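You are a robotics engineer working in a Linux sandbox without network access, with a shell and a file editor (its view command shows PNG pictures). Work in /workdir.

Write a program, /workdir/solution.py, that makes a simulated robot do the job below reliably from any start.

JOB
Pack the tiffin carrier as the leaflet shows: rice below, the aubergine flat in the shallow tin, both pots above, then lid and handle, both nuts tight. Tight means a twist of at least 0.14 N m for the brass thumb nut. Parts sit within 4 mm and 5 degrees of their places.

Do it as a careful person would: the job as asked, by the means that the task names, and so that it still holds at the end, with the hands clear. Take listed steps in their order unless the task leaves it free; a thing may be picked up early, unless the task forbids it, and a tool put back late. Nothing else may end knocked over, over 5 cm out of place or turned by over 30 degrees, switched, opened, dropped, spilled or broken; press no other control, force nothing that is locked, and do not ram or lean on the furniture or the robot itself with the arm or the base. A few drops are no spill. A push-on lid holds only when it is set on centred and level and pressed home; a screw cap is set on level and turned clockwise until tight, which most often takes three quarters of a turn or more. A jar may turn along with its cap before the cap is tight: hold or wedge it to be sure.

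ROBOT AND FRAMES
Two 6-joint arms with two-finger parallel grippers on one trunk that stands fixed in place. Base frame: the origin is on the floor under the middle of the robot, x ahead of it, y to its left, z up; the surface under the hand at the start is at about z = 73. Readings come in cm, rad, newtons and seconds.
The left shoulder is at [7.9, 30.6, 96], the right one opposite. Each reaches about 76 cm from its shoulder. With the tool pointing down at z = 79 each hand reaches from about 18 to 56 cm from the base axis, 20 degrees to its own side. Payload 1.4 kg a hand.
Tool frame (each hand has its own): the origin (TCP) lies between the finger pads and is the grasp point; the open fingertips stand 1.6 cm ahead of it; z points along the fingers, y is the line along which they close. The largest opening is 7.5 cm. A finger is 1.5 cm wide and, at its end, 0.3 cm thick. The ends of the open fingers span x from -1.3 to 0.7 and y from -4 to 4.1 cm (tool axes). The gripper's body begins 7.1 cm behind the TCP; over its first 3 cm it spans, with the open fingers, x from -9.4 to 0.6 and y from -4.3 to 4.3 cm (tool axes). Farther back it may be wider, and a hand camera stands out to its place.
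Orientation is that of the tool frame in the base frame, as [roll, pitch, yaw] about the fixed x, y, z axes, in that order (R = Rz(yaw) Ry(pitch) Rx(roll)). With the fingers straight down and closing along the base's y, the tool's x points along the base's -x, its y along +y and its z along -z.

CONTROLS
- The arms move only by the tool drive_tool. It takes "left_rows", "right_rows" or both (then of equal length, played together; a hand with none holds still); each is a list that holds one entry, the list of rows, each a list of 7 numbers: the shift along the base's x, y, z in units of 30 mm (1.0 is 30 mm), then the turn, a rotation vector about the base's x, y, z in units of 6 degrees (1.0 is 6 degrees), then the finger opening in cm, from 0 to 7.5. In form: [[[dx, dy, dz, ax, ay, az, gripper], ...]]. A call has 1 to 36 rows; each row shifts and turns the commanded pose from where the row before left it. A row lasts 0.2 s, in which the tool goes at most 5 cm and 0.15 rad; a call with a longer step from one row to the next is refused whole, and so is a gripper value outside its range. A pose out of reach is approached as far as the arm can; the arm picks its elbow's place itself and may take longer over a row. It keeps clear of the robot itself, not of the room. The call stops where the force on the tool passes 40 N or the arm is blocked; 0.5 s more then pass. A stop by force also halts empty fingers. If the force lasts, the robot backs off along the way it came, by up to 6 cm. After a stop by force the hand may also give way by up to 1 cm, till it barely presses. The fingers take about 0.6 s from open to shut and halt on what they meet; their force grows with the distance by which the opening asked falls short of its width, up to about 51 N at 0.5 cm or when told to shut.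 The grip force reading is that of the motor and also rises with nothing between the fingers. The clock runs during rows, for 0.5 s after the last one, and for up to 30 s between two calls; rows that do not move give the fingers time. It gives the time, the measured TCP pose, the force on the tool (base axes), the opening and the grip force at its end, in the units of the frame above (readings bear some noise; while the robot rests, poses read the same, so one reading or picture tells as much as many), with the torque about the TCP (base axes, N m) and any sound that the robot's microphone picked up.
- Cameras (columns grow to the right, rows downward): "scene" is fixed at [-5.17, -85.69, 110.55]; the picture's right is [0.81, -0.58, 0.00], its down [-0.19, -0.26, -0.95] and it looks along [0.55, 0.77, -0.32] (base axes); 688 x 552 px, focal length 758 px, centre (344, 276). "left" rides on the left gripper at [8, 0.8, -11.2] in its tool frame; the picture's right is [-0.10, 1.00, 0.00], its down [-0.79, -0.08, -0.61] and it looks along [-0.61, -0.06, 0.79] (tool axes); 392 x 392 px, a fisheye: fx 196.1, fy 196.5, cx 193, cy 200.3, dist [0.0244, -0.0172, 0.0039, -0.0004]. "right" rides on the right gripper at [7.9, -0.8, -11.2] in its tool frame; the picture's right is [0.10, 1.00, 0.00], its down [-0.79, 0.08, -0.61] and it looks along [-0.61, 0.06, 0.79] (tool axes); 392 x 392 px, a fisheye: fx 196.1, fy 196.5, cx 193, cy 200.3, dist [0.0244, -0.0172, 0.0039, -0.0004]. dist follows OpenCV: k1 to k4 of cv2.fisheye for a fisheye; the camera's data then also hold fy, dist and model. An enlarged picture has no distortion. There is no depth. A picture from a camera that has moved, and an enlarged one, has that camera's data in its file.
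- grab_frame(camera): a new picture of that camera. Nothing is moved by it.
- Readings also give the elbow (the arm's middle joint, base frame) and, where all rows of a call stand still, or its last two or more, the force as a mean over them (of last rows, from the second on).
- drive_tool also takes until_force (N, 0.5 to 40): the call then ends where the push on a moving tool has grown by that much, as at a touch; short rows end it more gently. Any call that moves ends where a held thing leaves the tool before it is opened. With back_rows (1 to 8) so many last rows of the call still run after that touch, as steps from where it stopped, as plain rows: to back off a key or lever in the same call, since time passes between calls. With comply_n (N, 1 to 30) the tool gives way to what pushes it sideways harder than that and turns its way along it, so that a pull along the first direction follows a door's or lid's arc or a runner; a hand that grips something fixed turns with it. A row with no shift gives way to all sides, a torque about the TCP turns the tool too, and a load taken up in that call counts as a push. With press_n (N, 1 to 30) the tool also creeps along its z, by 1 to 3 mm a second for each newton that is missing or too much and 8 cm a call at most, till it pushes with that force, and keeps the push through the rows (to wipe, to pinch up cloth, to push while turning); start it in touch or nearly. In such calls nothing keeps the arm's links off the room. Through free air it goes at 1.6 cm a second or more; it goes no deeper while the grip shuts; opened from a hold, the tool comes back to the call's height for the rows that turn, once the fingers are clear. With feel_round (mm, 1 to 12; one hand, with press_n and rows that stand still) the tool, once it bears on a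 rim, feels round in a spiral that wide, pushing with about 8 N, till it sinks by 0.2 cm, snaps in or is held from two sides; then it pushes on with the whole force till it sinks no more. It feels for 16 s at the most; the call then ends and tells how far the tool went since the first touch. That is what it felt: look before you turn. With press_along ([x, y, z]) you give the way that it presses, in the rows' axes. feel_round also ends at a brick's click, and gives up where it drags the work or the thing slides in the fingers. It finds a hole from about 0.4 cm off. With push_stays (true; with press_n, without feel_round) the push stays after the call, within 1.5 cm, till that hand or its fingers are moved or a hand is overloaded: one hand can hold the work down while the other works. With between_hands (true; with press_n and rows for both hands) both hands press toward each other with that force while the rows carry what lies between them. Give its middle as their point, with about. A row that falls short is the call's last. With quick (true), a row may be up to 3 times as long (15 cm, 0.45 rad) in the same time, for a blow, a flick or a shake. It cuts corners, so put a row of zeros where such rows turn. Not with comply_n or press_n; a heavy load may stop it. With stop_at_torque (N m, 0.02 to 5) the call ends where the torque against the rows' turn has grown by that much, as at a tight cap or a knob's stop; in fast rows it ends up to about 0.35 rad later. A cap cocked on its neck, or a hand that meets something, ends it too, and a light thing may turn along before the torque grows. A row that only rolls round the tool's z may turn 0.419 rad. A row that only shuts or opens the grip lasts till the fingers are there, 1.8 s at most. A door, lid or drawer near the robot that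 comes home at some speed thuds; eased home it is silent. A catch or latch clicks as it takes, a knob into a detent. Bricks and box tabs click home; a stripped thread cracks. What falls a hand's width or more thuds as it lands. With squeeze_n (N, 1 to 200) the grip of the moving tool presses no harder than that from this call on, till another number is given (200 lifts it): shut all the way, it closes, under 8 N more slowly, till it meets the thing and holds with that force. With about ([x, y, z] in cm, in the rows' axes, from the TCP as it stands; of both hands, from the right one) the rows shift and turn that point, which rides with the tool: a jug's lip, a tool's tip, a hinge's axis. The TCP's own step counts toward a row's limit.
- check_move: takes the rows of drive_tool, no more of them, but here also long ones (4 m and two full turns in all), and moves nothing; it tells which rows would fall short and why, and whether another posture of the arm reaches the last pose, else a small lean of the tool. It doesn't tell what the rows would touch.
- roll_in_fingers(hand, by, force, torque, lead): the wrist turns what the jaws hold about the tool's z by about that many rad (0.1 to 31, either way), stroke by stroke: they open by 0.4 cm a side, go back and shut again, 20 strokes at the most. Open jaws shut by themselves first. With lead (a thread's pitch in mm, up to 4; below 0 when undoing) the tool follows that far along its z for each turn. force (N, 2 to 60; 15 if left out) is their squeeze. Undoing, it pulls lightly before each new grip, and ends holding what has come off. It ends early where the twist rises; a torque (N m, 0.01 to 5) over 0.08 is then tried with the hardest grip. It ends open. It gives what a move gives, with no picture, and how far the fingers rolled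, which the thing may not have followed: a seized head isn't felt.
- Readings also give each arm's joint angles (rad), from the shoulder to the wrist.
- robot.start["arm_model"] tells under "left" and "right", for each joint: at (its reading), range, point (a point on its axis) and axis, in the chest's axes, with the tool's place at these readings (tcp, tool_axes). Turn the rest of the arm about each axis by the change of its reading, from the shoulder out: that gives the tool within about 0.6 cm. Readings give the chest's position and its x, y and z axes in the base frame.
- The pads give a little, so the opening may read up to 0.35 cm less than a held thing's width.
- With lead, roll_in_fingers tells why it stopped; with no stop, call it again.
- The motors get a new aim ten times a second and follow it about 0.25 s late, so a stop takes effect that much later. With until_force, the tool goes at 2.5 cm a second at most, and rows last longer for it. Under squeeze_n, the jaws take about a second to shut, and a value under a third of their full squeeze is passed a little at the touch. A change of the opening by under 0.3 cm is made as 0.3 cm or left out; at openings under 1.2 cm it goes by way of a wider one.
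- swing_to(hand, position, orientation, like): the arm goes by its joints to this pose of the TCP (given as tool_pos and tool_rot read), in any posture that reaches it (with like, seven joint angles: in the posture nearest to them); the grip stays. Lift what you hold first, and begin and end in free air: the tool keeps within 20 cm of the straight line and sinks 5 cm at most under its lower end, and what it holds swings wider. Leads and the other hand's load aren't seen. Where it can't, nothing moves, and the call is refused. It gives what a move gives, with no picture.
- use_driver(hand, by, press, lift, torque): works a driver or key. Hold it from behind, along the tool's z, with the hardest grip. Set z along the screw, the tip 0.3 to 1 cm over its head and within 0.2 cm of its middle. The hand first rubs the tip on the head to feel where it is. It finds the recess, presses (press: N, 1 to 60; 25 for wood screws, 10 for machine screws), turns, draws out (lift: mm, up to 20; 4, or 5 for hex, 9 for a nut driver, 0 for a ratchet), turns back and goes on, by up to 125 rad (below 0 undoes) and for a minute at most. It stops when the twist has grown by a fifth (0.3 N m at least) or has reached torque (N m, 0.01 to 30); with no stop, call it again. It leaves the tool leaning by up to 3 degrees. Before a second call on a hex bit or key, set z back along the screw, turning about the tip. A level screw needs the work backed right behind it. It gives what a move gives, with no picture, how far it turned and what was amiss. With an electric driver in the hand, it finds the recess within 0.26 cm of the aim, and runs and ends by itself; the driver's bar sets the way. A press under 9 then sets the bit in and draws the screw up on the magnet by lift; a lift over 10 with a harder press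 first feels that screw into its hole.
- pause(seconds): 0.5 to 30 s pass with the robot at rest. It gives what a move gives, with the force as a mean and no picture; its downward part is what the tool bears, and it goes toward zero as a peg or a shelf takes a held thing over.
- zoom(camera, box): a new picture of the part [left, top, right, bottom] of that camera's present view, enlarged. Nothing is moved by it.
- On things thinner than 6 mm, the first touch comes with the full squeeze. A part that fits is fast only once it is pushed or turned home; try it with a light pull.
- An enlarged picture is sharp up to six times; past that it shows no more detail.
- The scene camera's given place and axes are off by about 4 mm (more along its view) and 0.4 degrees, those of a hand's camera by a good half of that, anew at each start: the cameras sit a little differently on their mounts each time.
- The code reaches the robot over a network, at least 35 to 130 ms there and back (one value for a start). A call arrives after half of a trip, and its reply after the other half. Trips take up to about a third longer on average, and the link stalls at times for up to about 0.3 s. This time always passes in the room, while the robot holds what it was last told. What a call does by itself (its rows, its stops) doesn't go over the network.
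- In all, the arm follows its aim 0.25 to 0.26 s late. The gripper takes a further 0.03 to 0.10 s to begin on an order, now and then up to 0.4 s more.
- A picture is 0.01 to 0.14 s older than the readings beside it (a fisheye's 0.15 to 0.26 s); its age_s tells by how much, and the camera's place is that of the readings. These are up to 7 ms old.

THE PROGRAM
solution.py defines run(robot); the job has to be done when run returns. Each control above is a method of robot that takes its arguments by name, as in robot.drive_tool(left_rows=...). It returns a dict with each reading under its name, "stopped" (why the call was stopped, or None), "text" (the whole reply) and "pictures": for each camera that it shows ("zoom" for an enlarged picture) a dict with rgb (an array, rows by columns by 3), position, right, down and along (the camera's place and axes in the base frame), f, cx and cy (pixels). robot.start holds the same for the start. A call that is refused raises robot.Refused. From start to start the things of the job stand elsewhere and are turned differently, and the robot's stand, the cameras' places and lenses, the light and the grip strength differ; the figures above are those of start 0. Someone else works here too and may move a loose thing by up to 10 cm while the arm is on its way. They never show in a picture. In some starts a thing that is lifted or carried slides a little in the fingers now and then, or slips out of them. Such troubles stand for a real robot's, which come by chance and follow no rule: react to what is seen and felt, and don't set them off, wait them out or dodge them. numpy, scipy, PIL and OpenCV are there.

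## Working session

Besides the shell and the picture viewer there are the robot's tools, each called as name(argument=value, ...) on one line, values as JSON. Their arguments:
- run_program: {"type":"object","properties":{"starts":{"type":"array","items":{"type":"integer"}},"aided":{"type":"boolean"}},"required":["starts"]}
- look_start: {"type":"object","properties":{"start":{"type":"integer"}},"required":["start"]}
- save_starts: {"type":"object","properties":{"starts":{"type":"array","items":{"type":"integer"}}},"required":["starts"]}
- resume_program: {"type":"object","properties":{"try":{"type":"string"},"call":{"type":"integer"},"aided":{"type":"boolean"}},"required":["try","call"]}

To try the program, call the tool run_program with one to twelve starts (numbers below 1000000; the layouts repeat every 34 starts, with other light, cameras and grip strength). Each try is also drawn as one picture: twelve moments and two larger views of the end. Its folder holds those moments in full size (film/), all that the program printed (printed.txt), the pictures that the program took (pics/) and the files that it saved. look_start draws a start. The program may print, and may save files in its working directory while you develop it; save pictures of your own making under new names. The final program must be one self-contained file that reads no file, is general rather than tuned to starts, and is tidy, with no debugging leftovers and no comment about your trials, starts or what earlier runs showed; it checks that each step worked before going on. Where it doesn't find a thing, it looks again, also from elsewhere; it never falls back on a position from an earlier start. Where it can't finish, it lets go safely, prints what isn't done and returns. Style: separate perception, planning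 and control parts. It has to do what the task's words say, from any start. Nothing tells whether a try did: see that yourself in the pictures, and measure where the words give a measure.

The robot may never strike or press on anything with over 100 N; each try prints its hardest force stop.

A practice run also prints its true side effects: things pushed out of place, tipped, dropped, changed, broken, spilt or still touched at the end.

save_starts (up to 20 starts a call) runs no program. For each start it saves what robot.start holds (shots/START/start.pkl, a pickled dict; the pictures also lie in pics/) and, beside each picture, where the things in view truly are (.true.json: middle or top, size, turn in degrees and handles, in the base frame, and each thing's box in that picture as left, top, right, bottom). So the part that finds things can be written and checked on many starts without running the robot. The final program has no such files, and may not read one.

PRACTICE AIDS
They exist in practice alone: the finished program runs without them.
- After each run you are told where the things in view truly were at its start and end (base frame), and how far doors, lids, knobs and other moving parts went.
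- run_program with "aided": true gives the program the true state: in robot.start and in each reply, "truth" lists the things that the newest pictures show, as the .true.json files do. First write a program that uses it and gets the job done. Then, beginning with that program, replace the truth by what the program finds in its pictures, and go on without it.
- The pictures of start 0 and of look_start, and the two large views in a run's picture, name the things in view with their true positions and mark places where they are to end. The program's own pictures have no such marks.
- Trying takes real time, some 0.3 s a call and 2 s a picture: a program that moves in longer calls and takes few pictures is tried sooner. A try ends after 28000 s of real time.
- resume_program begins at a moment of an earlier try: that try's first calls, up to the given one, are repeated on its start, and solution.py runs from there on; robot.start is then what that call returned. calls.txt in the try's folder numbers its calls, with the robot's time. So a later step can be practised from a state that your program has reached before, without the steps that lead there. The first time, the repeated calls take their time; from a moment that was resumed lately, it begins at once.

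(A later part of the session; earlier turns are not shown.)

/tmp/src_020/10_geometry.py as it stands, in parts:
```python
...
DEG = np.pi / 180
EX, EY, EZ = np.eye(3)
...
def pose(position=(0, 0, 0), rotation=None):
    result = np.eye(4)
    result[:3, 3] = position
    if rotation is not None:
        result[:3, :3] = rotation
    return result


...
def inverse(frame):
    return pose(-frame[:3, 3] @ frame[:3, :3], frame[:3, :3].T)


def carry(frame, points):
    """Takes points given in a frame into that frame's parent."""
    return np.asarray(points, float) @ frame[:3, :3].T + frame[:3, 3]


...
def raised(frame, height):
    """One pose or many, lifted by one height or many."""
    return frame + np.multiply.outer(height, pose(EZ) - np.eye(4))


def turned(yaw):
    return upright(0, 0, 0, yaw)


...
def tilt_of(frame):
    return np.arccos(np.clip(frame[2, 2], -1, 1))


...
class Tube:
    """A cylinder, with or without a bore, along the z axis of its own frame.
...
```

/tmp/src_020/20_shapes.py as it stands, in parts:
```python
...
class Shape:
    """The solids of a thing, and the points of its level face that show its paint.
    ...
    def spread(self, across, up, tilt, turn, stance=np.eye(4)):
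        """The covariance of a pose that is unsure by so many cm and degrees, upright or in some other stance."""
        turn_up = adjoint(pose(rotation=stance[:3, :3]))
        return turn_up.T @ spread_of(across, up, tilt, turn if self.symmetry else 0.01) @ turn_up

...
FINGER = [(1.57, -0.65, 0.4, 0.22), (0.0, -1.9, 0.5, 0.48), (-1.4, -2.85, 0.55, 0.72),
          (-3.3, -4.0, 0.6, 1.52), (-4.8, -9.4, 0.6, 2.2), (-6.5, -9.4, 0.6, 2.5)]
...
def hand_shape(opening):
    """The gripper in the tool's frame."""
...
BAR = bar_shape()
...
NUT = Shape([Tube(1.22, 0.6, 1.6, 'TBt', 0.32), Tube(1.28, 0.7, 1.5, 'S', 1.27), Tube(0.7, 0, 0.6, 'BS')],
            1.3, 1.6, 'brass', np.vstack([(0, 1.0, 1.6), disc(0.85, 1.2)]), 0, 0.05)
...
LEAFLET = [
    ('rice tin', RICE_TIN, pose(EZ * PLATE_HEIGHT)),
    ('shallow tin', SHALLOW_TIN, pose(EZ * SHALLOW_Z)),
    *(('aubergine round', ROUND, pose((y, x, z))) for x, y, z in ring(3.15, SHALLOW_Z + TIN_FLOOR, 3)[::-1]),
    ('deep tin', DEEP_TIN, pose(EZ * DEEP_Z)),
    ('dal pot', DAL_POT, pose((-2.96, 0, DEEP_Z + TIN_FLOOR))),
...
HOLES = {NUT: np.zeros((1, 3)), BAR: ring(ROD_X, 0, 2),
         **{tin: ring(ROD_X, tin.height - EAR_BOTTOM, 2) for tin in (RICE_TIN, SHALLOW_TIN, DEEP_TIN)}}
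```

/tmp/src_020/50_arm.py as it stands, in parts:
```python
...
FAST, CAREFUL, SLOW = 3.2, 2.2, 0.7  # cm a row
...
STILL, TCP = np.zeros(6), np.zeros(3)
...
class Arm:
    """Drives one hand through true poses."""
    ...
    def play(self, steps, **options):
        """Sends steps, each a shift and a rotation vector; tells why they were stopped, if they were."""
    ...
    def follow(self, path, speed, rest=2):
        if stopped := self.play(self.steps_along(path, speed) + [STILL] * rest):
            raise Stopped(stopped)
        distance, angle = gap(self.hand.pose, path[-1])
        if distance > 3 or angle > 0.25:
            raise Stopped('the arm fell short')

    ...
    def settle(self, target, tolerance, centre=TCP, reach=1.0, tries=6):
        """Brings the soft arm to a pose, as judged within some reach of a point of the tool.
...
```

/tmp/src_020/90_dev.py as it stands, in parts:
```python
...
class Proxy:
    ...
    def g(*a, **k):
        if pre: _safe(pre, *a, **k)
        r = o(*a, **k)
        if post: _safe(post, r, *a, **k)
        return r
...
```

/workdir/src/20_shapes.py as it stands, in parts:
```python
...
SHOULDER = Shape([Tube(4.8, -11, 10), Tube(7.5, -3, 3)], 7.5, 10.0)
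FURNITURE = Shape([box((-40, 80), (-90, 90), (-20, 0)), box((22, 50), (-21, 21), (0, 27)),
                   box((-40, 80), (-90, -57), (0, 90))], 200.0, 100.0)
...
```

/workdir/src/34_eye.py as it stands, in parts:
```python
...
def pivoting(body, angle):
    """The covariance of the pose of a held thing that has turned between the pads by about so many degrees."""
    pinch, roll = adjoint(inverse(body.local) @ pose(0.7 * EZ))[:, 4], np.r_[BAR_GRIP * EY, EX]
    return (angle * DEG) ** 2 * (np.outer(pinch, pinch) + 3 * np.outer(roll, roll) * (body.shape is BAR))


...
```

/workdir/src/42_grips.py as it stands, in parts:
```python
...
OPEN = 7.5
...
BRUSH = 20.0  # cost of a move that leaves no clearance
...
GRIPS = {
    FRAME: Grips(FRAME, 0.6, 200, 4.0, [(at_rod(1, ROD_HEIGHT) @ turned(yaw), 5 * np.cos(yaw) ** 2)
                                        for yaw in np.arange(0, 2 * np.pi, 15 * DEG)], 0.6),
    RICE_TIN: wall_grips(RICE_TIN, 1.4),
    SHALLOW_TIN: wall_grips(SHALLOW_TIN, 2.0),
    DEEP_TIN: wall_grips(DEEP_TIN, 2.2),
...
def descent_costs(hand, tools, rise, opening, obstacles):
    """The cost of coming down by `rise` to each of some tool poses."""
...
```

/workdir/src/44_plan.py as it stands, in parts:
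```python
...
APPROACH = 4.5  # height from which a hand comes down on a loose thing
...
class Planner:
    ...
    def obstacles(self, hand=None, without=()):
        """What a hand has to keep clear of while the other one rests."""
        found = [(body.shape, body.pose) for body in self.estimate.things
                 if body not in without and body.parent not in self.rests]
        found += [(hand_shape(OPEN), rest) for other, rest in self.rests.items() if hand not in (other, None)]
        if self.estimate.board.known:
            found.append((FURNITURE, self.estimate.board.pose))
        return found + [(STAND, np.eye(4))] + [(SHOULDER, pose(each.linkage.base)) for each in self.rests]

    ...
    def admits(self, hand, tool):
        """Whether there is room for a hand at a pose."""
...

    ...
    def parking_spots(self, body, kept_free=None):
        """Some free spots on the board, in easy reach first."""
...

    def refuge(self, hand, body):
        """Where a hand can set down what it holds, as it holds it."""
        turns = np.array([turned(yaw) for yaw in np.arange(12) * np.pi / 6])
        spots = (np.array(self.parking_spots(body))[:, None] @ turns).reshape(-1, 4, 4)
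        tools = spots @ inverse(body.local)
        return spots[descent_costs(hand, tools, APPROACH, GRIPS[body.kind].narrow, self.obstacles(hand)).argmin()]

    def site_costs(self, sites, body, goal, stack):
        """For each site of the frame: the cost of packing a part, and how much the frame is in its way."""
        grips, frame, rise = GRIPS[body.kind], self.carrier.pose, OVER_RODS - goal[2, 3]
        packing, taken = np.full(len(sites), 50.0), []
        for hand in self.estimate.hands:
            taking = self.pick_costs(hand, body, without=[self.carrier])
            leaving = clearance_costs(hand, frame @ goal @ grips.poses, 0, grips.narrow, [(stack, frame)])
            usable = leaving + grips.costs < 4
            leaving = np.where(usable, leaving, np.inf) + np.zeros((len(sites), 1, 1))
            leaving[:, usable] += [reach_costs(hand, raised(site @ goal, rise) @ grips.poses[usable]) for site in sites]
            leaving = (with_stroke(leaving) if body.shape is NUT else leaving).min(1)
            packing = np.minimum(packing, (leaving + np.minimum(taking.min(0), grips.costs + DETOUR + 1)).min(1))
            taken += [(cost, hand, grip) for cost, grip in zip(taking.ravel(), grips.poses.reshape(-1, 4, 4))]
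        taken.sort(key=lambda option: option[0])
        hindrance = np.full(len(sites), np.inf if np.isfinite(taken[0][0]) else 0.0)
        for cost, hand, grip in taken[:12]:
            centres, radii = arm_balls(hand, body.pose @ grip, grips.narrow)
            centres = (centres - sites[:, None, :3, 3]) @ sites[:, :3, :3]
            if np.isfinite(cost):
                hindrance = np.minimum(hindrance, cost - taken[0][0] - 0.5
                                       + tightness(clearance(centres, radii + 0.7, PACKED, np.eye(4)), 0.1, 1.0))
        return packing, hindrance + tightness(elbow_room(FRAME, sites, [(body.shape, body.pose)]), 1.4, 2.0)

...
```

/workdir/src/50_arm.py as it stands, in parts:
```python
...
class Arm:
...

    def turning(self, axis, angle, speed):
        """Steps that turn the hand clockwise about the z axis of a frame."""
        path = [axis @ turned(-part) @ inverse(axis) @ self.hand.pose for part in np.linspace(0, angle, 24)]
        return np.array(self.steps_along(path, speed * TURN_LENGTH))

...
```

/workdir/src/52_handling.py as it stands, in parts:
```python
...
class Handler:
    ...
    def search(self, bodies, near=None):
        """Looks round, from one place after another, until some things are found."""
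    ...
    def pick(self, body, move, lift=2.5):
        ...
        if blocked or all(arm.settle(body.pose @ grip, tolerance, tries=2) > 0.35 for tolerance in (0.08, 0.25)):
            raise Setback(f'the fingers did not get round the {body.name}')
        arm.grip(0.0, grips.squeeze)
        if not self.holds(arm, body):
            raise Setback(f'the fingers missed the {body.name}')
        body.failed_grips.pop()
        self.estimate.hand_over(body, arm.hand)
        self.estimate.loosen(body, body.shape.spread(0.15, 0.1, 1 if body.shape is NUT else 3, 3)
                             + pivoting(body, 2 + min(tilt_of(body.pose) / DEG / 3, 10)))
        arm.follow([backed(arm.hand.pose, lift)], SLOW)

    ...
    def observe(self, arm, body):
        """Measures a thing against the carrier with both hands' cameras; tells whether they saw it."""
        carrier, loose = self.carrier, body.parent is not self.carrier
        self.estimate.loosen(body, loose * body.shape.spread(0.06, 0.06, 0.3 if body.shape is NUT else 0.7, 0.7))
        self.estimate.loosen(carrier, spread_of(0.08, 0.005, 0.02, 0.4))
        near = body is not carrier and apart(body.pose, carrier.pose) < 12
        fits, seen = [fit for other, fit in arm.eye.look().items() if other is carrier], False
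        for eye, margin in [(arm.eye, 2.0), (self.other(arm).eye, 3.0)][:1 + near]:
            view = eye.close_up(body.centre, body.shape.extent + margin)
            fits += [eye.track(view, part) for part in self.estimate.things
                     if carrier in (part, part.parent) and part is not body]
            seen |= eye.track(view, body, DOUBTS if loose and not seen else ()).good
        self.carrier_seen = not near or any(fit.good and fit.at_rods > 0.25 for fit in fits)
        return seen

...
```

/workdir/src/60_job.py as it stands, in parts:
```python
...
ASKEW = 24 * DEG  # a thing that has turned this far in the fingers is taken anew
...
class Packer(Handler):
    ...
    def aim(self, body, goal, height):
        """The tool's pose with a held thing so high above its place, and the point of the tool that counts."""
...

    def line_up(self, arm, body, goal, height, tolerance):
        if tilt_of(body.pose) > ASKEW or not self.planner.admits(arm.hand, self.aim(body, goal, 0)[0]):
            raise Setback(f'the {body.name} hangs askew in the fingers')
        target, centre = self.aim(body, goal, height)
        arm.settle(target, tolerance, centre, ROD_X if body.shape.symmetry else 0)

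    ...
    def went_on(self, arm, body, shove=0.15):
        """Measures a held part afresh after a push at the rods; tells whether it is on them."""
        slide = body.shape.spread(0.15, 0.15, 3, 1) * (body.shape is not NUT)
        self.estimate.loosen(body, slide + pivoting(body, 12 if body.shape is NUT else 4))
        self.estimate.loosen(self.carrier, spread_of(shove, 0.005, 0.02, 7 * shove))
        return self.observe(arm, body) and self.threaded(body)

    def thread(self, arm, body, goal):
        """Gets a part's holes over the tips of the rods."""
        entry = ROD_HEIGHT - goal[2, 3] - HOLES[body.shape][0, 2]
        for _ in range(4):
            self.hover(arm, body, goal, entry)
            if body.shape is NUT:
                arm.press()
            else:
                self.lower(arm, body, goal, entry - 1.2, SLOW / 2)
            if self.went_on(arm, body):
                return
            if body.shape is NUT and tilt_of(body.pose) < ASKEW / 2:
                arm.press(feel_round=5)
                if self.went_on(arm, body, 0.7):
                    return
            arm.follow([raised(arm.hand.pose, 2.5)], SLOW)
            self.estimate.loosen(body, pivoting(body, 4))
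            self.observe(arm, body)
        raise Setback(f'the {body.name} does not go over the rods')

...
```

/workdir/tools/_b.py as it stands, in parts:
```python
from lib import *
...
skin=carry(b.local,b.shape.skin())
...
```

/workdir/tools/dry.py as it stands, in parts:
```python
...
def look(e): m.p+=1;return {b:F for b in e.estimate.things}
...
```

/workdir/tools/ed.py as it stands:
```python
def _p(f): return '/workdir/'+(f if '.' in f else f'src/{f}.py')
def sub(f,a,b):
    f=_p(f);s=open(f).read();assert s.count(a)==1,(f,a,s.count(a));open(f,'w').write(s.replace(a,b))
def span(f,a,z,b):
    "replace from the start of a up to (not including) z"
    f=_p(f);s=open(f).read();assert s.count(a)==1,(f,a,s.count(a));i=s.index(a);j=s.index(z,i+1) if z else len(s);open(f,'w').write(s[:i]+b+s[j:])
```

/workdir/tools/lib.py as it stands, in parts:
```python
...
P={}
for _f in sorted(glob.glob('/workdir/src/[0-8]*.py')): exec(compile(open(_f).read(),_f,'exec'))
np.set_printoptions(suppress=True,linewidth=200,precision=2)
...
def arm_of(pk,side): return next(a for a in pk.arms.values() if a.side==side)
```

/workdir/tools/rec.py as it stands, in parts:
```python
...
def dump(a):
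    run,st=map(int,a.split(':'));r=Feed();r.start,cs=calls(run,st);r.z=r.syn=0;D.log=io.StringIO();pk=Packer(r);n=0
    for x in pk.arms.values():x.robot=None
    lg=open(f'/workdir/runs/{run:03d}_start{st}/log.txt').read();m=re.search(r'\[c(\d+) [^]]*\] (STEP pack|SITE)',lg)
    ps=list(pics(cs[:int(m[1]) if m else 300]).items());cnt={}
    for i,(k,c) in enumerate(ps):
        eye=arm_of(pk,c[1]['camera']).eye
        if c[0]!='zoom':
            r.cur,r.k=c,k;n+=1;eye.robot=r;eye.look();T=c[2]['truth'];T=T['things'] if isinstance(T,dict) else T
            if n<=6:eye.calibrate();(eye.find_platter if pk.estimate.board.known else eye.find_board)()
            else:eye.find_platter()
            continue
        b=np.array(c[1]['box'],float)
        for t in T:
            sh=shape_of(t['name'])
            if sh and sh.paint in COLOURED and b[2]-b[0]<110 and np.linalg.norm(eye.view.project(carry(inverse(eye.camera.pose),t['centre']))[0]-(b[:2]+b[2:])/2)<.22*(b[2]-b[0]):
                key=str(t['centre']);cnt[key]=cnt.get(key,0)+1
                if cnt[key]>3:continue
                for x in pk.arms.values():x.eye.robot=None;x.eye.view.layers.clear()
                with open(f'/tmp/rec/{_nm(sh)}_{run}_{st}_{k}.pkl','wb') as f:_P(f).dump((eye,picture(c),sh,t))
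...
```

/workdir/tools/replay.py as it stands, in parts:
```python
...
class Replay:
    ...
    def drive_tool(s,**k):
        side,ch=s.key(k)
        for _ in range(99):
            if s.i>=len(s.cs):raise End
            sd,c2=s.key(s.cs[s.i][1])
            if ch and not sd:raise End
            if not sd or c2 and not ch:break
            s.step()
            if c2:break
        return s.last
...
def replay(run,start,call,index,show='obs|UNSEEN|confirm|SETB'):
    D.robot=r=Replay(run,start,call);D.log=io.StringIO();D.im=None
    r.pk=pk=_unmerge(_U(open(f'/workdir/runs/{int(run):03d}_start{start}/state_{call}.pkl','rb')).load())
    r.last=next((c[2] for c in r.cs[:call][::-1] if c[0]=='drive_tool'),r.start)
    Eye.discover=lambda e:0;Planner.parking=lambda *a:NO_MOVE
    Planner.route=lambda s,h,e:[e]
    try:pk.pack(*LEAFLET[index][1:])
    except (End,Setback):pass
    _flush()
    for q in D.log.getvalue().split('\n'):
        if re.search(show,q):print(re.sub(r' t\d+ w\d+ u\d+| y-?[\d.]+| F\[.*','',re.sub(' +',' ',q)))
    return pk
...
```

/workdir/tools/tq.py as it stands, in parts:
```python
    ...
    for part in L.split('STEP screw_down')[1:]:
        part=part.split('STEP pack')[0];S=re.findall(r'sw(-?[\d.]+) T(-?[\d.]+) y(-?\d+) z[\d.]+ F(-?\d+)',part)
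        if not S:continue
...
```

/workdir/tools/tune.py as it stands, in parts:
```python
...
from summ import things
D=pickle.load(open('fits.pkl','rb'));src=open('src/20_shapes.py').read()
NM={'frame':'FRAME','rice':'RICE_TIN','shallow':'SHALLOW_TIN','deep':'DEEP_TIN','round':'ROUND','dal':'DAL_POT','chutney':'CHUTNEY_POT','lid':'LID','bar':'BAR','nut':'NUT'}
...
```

View /workdir/pics/m.jpg

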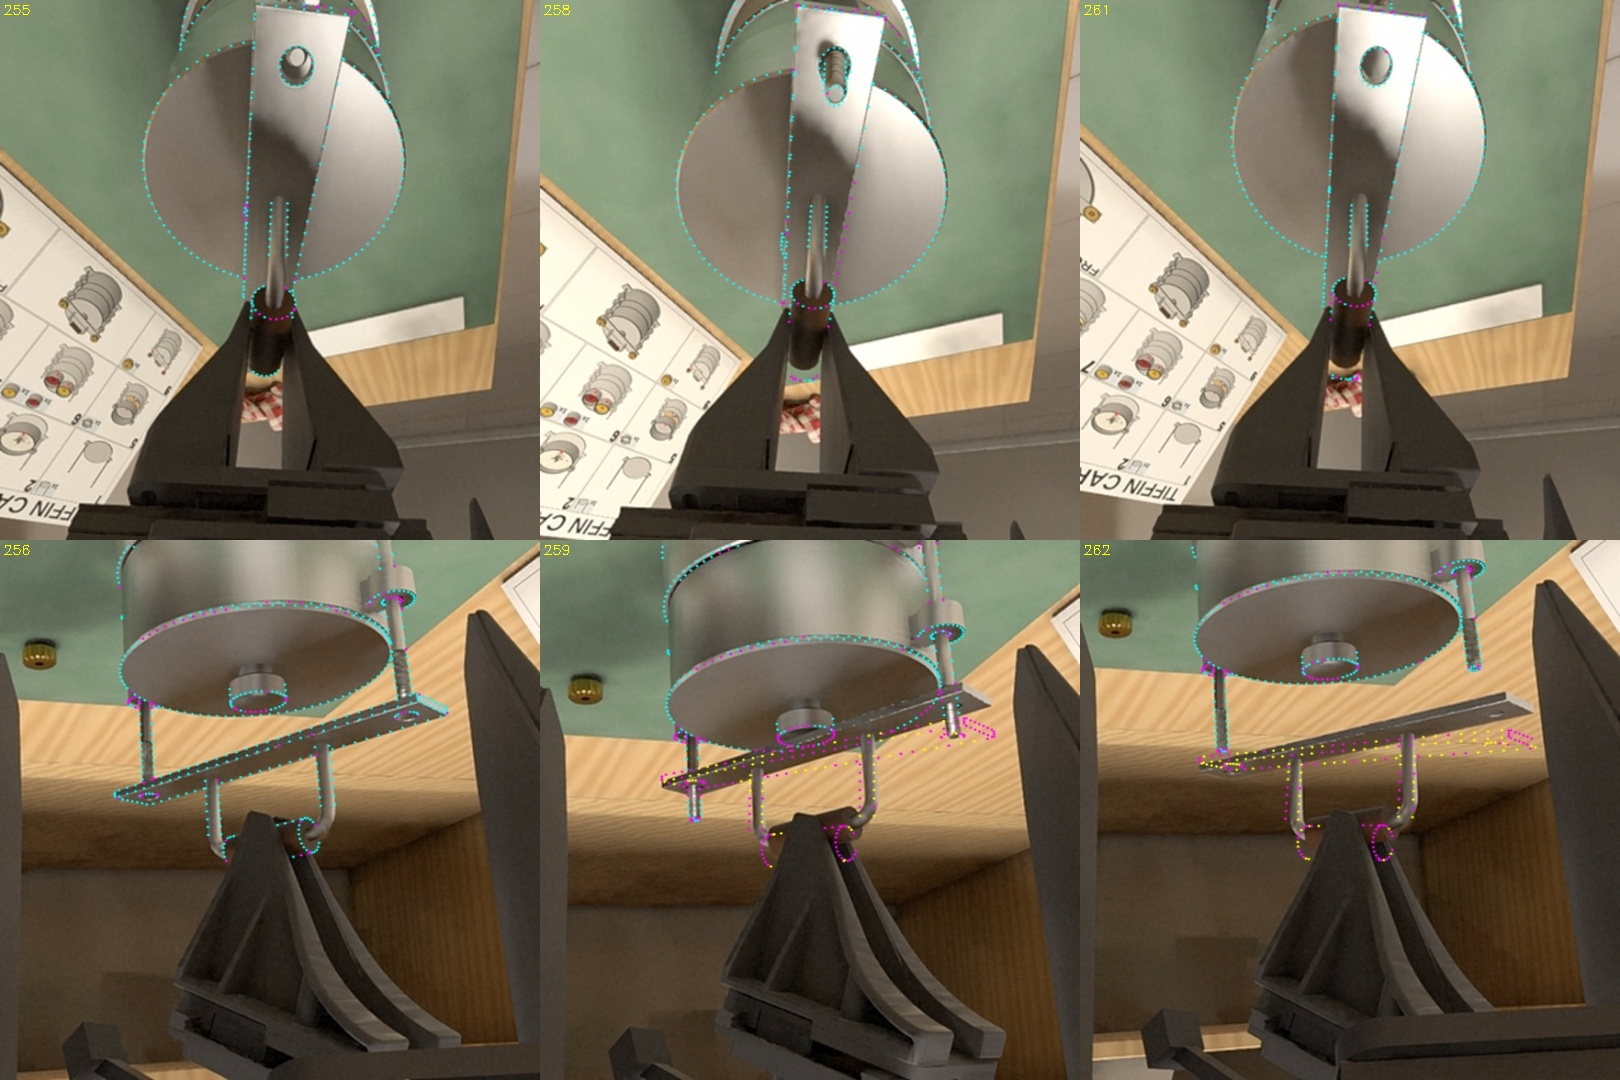

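```bash
cd /workdir/tools; cp -r ../src /tmp/src_022; cat > _c.py <<'E'
from replay import *
import contextlib
idx=[int(x) for x in sys.argv[1].split(',')]
for a in sys.argv[2:]:
  run,st=map(int,a.split(':'));lines=open(f'/workdir/runs/{run:03d}_start{st}/log.txt').read().split('\n')
  for i in idx:
    call=None
    for q in lines:
        if 'STEP' in q:c=int(re.match(r'\[c(\d+)',q)[1]);ok='STEP pack' in q
        if 'INSERT '+LEAFLET[i][0] in q and ok:call=c;break
    if call is None:continue
    o=io.StringIO()
    with contextlib.redirect_stdout(o):
        try:replay(run,st,call,i)
        except Exception as e:print(repr(e))
    out=[]
    for q in o.getvalue().split('\n'):
        if g:=re.search(r'rel \[(.*?)\] ax\[(.*?)\].*TRUE \[(.*?)\] t(\S+)',q):
            e,ax,T=[np.array(g[k].split(),float) for k in(1,2,3)];out.append(f'{T[2]:.1f}{e[2]-T[2]:+.1f} t{np.hypot(*ax):.0f}/{g[4]} e{np.hypot(*(e-T)[:2]):.1f}')
    print(a,i,' | '.join(out[2:7]),flush=True)
E
(timeout 280 python3 _c.py 9 22:1043 22:120 22:1055 22:114 18:62 > /tmp/a0 2>&1 & timeout 280 python3 _c.py 9 18:77 18:89 18:95 18:75 22:135 > /tmp/a1 2>&1; wait); cat /tmp/a0 /tmp/a1
cat > _e.py <<'E'
from ed import *
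sub('52_handling','''                             + pivoting(body, 2 + min(tilt_of(body.pose) / DEG / 3, 10)))
''','''                             + pivoting(body, min(tilt_of(body.pose) / DEG / 3, 10)) * (body.shape is NUT))
''')
sub('52_handling','DOUBTS if loose and not seen else ()','DOUBTS if loose and (body.shape is BAR or not seen) else ()')
sub('60_job','''        slide = body.shape.spread(0.15, 0.15, 3, 1) * (body.shape is not NUT)
''','''        slide = body.shape.spread(0.15, 0.15, 3, 1) * (body.shape not in (BAR, NUT))
''')
sub('60_job','''            arm.follow([raised(arm.hand.pose, 2.5)], SLOW)
''','''            arm.lift(2.5)
''')
sub('60_job','''        if tilt_of(body.pose) > ASKEW or not self.planner.admits(arm.hand, self.aim(body, goal, 0)[0]):
''','''        cramped = body.shape in HOLES and not self.planner.admits(arm.hand, self.aim(body, goal, 0)[0])
        if cramped or tilt_of(body.pose) > ASKEW:
''')
sub('50_arm','''    def turning(self,''','''    def lift(self, height):
        """Rises by some height, even if it has been bearing down."""
        target = raised(self.hand.pose, height)
        self.follow([target], SLOW)
        self.settle(target, 0.7, tries=2)

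    def turning(self,''')
sub('20_shapes','''FURNITURE = Shape(''','''FINGER_ROOM = Shape([Tube(6.0, -6, 4.5)], 6.0, 4.5)  # the robot keeps its other arm out of this
FURNITURE = Shape(''')
sub('44_plan','''        found += [(hand_shape(OPEN), rest) for other, rest in self.rests.items() if hand not in (other, None)]
''','''        found += [(shape, rest) for other, rest in self.rests.items() if hand not in (other, None)
                  for shape in (hand_shape(OPEN), FINGER_ROOM)]
''')
span('44_plan','    def refuge(','    def site_costs(','''    def refuge(self, hand, body):
        """Where a hand can set down what it holds: level if that can be done, or else as it hangs."""
        lowest = min(carry(body.pose, body.shape.skin())[:, 2].min(), carry(hand.pose, FINGER[0][0] * EZ)[2] - 0.4)
        stances = np.eye(4), pose(EZ * (body.pose[2, 3] - lowest), body.pose[:3, :3])
        spots = np.array([[spot @ turned(yaw) @ stance for stance in stances]
                          for spot in self.parking_spots(body) for yaw in np.arange(12) * np.pi / 6])
        costs = descent_costs(hand, spots @ inverse(body.local), APPROACH, GRIPS[body.kind].narrow, self.obstacles(hand))
        return spots.reshape(-1, 4, 4)[(costs + (0, BRUSH)).argmin()]

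''')
E
python3 _e.py; echo; (timeout 280 python3 _c.py 9 22:1043 22:120 22:1055 22:114 18:62 > /tmp/a0 2>&1 & timeout 280 python3 _c.py 9 18:77 18:89 18:95 18:75 22:135 > /tmp/a1 2>&1; wait); cat /tmp/a0 /tmp/a1; timeout 100 python3 _b.py | sed -n '1p;$p'
```

```text
22:1043 9 
22:120 9 
22:1055 9 
22:114 9 
18:62 9 
18:77 9 
18:89 9 
18:95 9 
18:75 9 
22:135 9 

22:1043 9 
22:120 9 
22:1055 9 
22:114 9 
18:62 9 
18:77 9 
18:89 9 
18:95 9 
18:75 9 
22:135 9 
left [34.96 -2.45 81.99] 29.062575022618237 0.6070956515820529 [43.29 27.85 78.18] -61.40611128753098 1.0021665242681947 28.440947987237337
False
```

```bash
cd /workdir/tools; grep -E "STEP|PICK|INSERT" ../runs/022_start1043/log.txt | grep -B3 "INSERT handle" | cut -c1-120; S=. timeout 100 python3 replay.py 22:1043:549:9 2>&1 | head -20 | cut -c1-150
```

```text
[c520 p230 t602 w1268 u69] INSERT lid left [36.1  6.9 89.3] hd-31 ln11 room0.65
[c549 p242 t630 w1346 u72] STEP pack ['bar']
[c549 p242 t630 w1346 u72] PICK handle right [22.6  3.8 78.8] hd92 ln22 room1.01 cost1.9
[c567 p247 t655 w1386 u73] INSERT handle right [36.2  6.5 93.9] hd59 ln22 room0.59
22:1043:549:9
[c0 p242] PICK handle right [22.6 3.8 78.8] hd92 ln22 room1.01 cost1.9
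 open3.2
[c552 p242] SETBACK the arm fell short
```

```bash
cd /workdir/tools; python3 - <<'E'
s=open('replay.py').read()
s=s.replace("""            if ch and not sd:raise End
""","""            if s.cs[s.i][0]=='grab_frame' and s.cs[s.i][1]['camera']!=side:arm_of(s.pk,s.cs[s.i][1]['camera']).eye.look();continue
            if ch and not sd:raise End
""")
s=s.replace("Planner.route=lambda s,h,e:[e]","Planner.route=lambda s,h,e:[e];Arm.follow=lambda a,p,sp,rest=2:a.play([STILL]) and None")
open('replay.py','w').write(s)
s=open('lib.py').read().replace("glob.glob('/workdir/src/[0-8]*.py')","glob.glob(os.environ.get('SRC','/workdir/src')+'/[0-8]*.py')");open('lib.py','w').write(s)
E
A="22:1043 22:120 22:1055 22:114 18:62 18:77 18:89 18:95 18:75 22:135"; (SRC=/tmp/src_022 timeout 400 python3 _c.py 9 $A > /tmp/a0 2>&1 & timeout 400 python3 _c.py 9 $A > /tmp/a1 2>&1; wait); cat /tmp/a0; echo; cat /tmp/a1
```

```text
22:1043 9 17.5+0.0 t0/0 e0.1 | 15.3+0.7 t8/1 e0.2 | 18.5+0.5 t10/3 e0.3 | 17.5+0.1 t0/0 e0.1 | 17.6+0.0 t1/1 e0.0
22:120 9 17.7-0.0 t1/1 e0.1 | 16.0+0.1 t7/7 e0.1 | 18.6+0.1 t8/8 e0.1 | 18.1+0.1 t1/1 e0.1 | 17.7+0.1 t1/1 e0.2
22:1055 9 17.6+0.0 t1/1 e0.0 | 15.9+0.1 t1/0 e0.0 | 15.2+0.0 t1/0 e0.0 | 15.2+0.0 t0/0 e0.1
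22:114 9 17.8+0.1 t0/1 e0.1 | 16.2+0.1 t0/0 e0.1 | 15.2+0.0 t0/0 e0.1 | 15.2+0.0 t0/0 e0.1
18:62 9 17.5+0.0 t2/2 e0.0 | 17.0+0.0 t3/4 e0.1 | 18.6+0.0 t4/4 e0.1 | 18.4+0.1 t1/2 e0.1 | 17.5+0.0 t1/2 e0.1
18:77 9 17.6+0.0 t0/0 e0.1 | 16.3-0.0 t8/7 e0.1 | 18.2+0.1 t8/8 e0.1 | 18.4+0.1 t0/0 e0.1 | 17.5+0.0 t0/0 e0.1
18:89 9 17.7+0.0 t0/0 e0.2 | 16.4+0.1 t5/5 e0.1 | 18.5+0.0 t6/6 e0.1 | 18.5+0.0 t0/0 e0.1 | 17.7+0.1 t0/1 e0.1
18:95 9 17.6+0.1 t0/0 e0.1 | 16.6+0.1 t5/5 e0.1 | 18.6+0.2 t4/4 e0.1 | 18.1+0.2 t1/1 e0.1 | 17.7+0.1 t1/1 e0.1
18:75 9 17.5+0.0 t14/14 e0.0 | 15.9+0.1 t13/13 e0.0
22:135 9 17.7-0.0 t0/1 e0.1 | 16.0-0.0 t1/1 e0.1 | 15.2-0.0 t1/1 e0.1 | 15.2-0.0 t0/0 e0.1

22:1043 9 17.5+0.0 t0/0 e0.1 | 15.4+0.1 t20/1 e0.5 | 18.5-0.1 t3/3 e0.3 | 17.5+0.1 t0/0 e0.1 | 17.6+0.0 t1/1 e0.0
22:120 9 17.7-0.0 t1/1 e0.1 | 16.0+0.1 t7/7 e0.1 | 18.6+0.1 t8/8 e0.1 | 18.1+0.1 t1/1 e0.1 | 17.7+0.1 t1/1 e0.2
22:1055 9 17.6-0.0 t1/1 e0.0 | 15.9+0.0 t1/0 e0.0 | 15.2-0.0 t0/0 e0.1 | 15.2+0.0 t0/0 e0.1
22:114 9 17.8+0.1 t1/1 e0.1 | 16.2+0.1 t0/0 e0.1 | 15.2+0.0 t0/0 e0.1 | 15.2+0.0 t0/0 e0.2
18:62 9 17.5+0.0 t2/2 e0.0 | 17.0+0.0 t3/4 e0.1 | 18.6-0.1 t5/4 e0.3 | 18.4+0.1 t1/2 e0.1 | 17.5+0.0 t1/2 e0.1
18:77 9 17.6+0.0 t0/0 e0.1 | 16.3-0.0 t8/7 e0.1 | 18.2+0.1 t8/8 e0.1 | 18.4+0.1 t0/0 e0.1 | 17.5+0.0 t0/0 e0.1
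18:89 9 17.7+0.0 t0/0 e0.2 | 16.4+0.1 t5/5 e0.1 | 18.5+0.0 t6/6 e0.1 | 18.5+0.0 t0/0 e0.1 | 17.7+0.1 t0/1 e0.1
18:95 9 17.6+0.1 t0/0 e0.1 | 16.6+0.1 t5/5 e0.1 | 18.6+0.2 t4/4 e0.1 | 18.1+0.2 t1/1 e0.1 | 17.7+0.1 t1/1 e0.1
18:75 9 17.5+0.0 t14/14 e0.0 | 15.9+0.1 t13/13 e0.0
22:135 9 17.7+0.0 t0/1 e0.1 | 16.0-0.0 t1/1 e0.1 | 15.2-0.0 t1/1 e0.1 | 15.2-0.0 t0/0 e0.1
```

```bash
cd /workdir && wc -l src/*.py && awk 'length>120{print FILENAME": "FNR}' src/*.py && diff -r /tmp/src_022 src | head -200
```

```text
   234 src/10_geometry.py
   199 src/20_shapes.py
   342 src/30_fit.py
   220 src/32_estimate.py
   321 src/34_eye.py
    55 src/40_kinematics.py
   139 src/42_grips.py
   349 src/44_plan.py
   132 src/50_arm.py
   236 src/52_handling.py
   289 src/60_job.py
   116 src/90_dev.py
  2632 total
src/44_plan.py: 233
src/90_dev.py: 7
src/90_dev.py: 9
src/90_dev.py: 12
src/90_dev.py: 18
src/90_dev.py: 22
src/90_dev.py: 28
src/90_dev.py: 33
src/90_dev.py: 34
src/90_dev.py: 49
src/90_dev.py: 52
src/90_dev.py: 56
src/90_dev.py: 57
src/90_dev.py: 59
src/90_dev.py: 62
src/90_dev.py: 66
src/90_dev.py: 67
src/90_dev.py: 68
src/90_dev.py: 75
src/90_dev.py: 76
src/90_dev.py: 106
src/90_dev.py: 113
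src/90_dev.py: 115
diff -r /tmp/src_022/20_shapes.py src/20_shapes.py
159a160
> FINGER_ROOM = Shape([Tube(6.0, -6, 4.5)], 6.0, 4.5)  # the robot keeps its other arm out of this
diff -r /tmp/src_022/44_plan.py src/44_plan.py
83c83,84
<         found += [(hand_shape(OPEN), rest) for other, rest in self.rests.items() if hand not in (other, None)]
---
>         found += [(shape, rest) for other, rest in self.rests.items() if hand not in (other, None)
>                   for shape in (hand_shape(OPEN), FINGER_ROOM)]
227,231c228,234
<         """Where a hand can set down what it holds, as it holds it."""
<         turns = np.array([turned(yaw) for yaw in np.arange(12) * np.pi / 6])
<         spots = (np.array(self.parking_spots(body))[:, None] @ turns).reshape(-1, 4, 4)
<         tools = spots @ inverse(body.local)
<         return spots[descent_costs(hand, tools, APPROACH, GRIPS[body.kind].narrow, self.obstacles(hand)).argmin()]
---
>         """Where a hand can set down what it holds: level if that can be done, or else as it hangs."""
>         lowest = min(carry(body.pose, body.shape.skin())[:, 2].min(), carry(hand.pose, FINGER[0][0] * EZ)[2] - 0.4)
>         stances = np.eye(4), pose(EZ * (body.pose[2, 3] - lowest), body.pose[:3, :3])
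>         spots = np.array([[spot @ turned(yaw) @ stance for stance in stances]
>                           for spot in self.parking_spots(body) for yaw in np.arange(12) * np.pi / 6])
>         costs = descent_costs(hand, spots @ inverse(body.local), APPROACH, GRIPS[body.kind].narrow, self.obstacles(hand))
>         return spots.reshape(-1, 4, 4)[(costs + (0, BRUSH)).argmin()]
diff -r /tmp/src_022/50_arm.py src/50_arm.py
107a108,113
>     def lift(self, height):
>         """Rises by some height, even if it has been bearing down."""
>         target = raised(self.hand.pose, height)
>         self.follow([target], SLOW)
>         self.settle(target, 0.7, tries=2)
> 
diff -r /tmp/src_022/52_handling.py src/52_handling.py
156c156
<                              + pivoting(body, 2 + min(tilt_of(body.pose) / DEG / 3, 10)))
---
>                              + pivoting(body, min(tilt_of(body.pose) / DEG / 3, 10)) * (body.shape is NUT))
175c175
<             seen |= eye.track(view, body, DOUBTS if loose and not seen else ()).good
---
>             seen |= eye.track(view, body, DOUBTS if loose and (body.shape is BAR or not seen) else ()).good
diff -r /tmp/src_022/60_job.py src/60_job.py
110c110,111
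<         if tilt_of(body.pose) > ASKEW or not self.planner.admits(arm.hand, self.aim(body, goal, 0)[0]):
---
>         cramped = body.shape in HOLES and not self.planner.admits(arm.hand, self.aim(body, goal, 0)[0])
>         if cramped or tilt_of(body.pose) > ASKEW:
133c134
<         slide = body.shape.spread(0.15, 0.15, 3, 1) * (body.shape is not NUT)
---
>         slide = body.shape.spread(0.15, 0.15, 3, 1) * (body.shape not in (BAR, NUT))
153c154
<             arm.follow([raised(arm.hand.pose, 2.5)], SLOW)
---
>             arm.lift(2.5)
```

```bash
cd /workdir; cat tools/build.sh
```

```text
#!/bin/bash
# build.sh final | build.sh WATCHDOG_SECONDS [probe.py]
cd /workdir; cat src/[0-8]*.py > solution.py
if [ "$1" != final ]; then cat src/90_dev.py >> solution.py; echo "WATCHDOG = $1" >> solution.py; [ -n "$2" ] && cat $2 >> solution.py; fi
python3 -c "import solution" && wc -l solution.py; date
```

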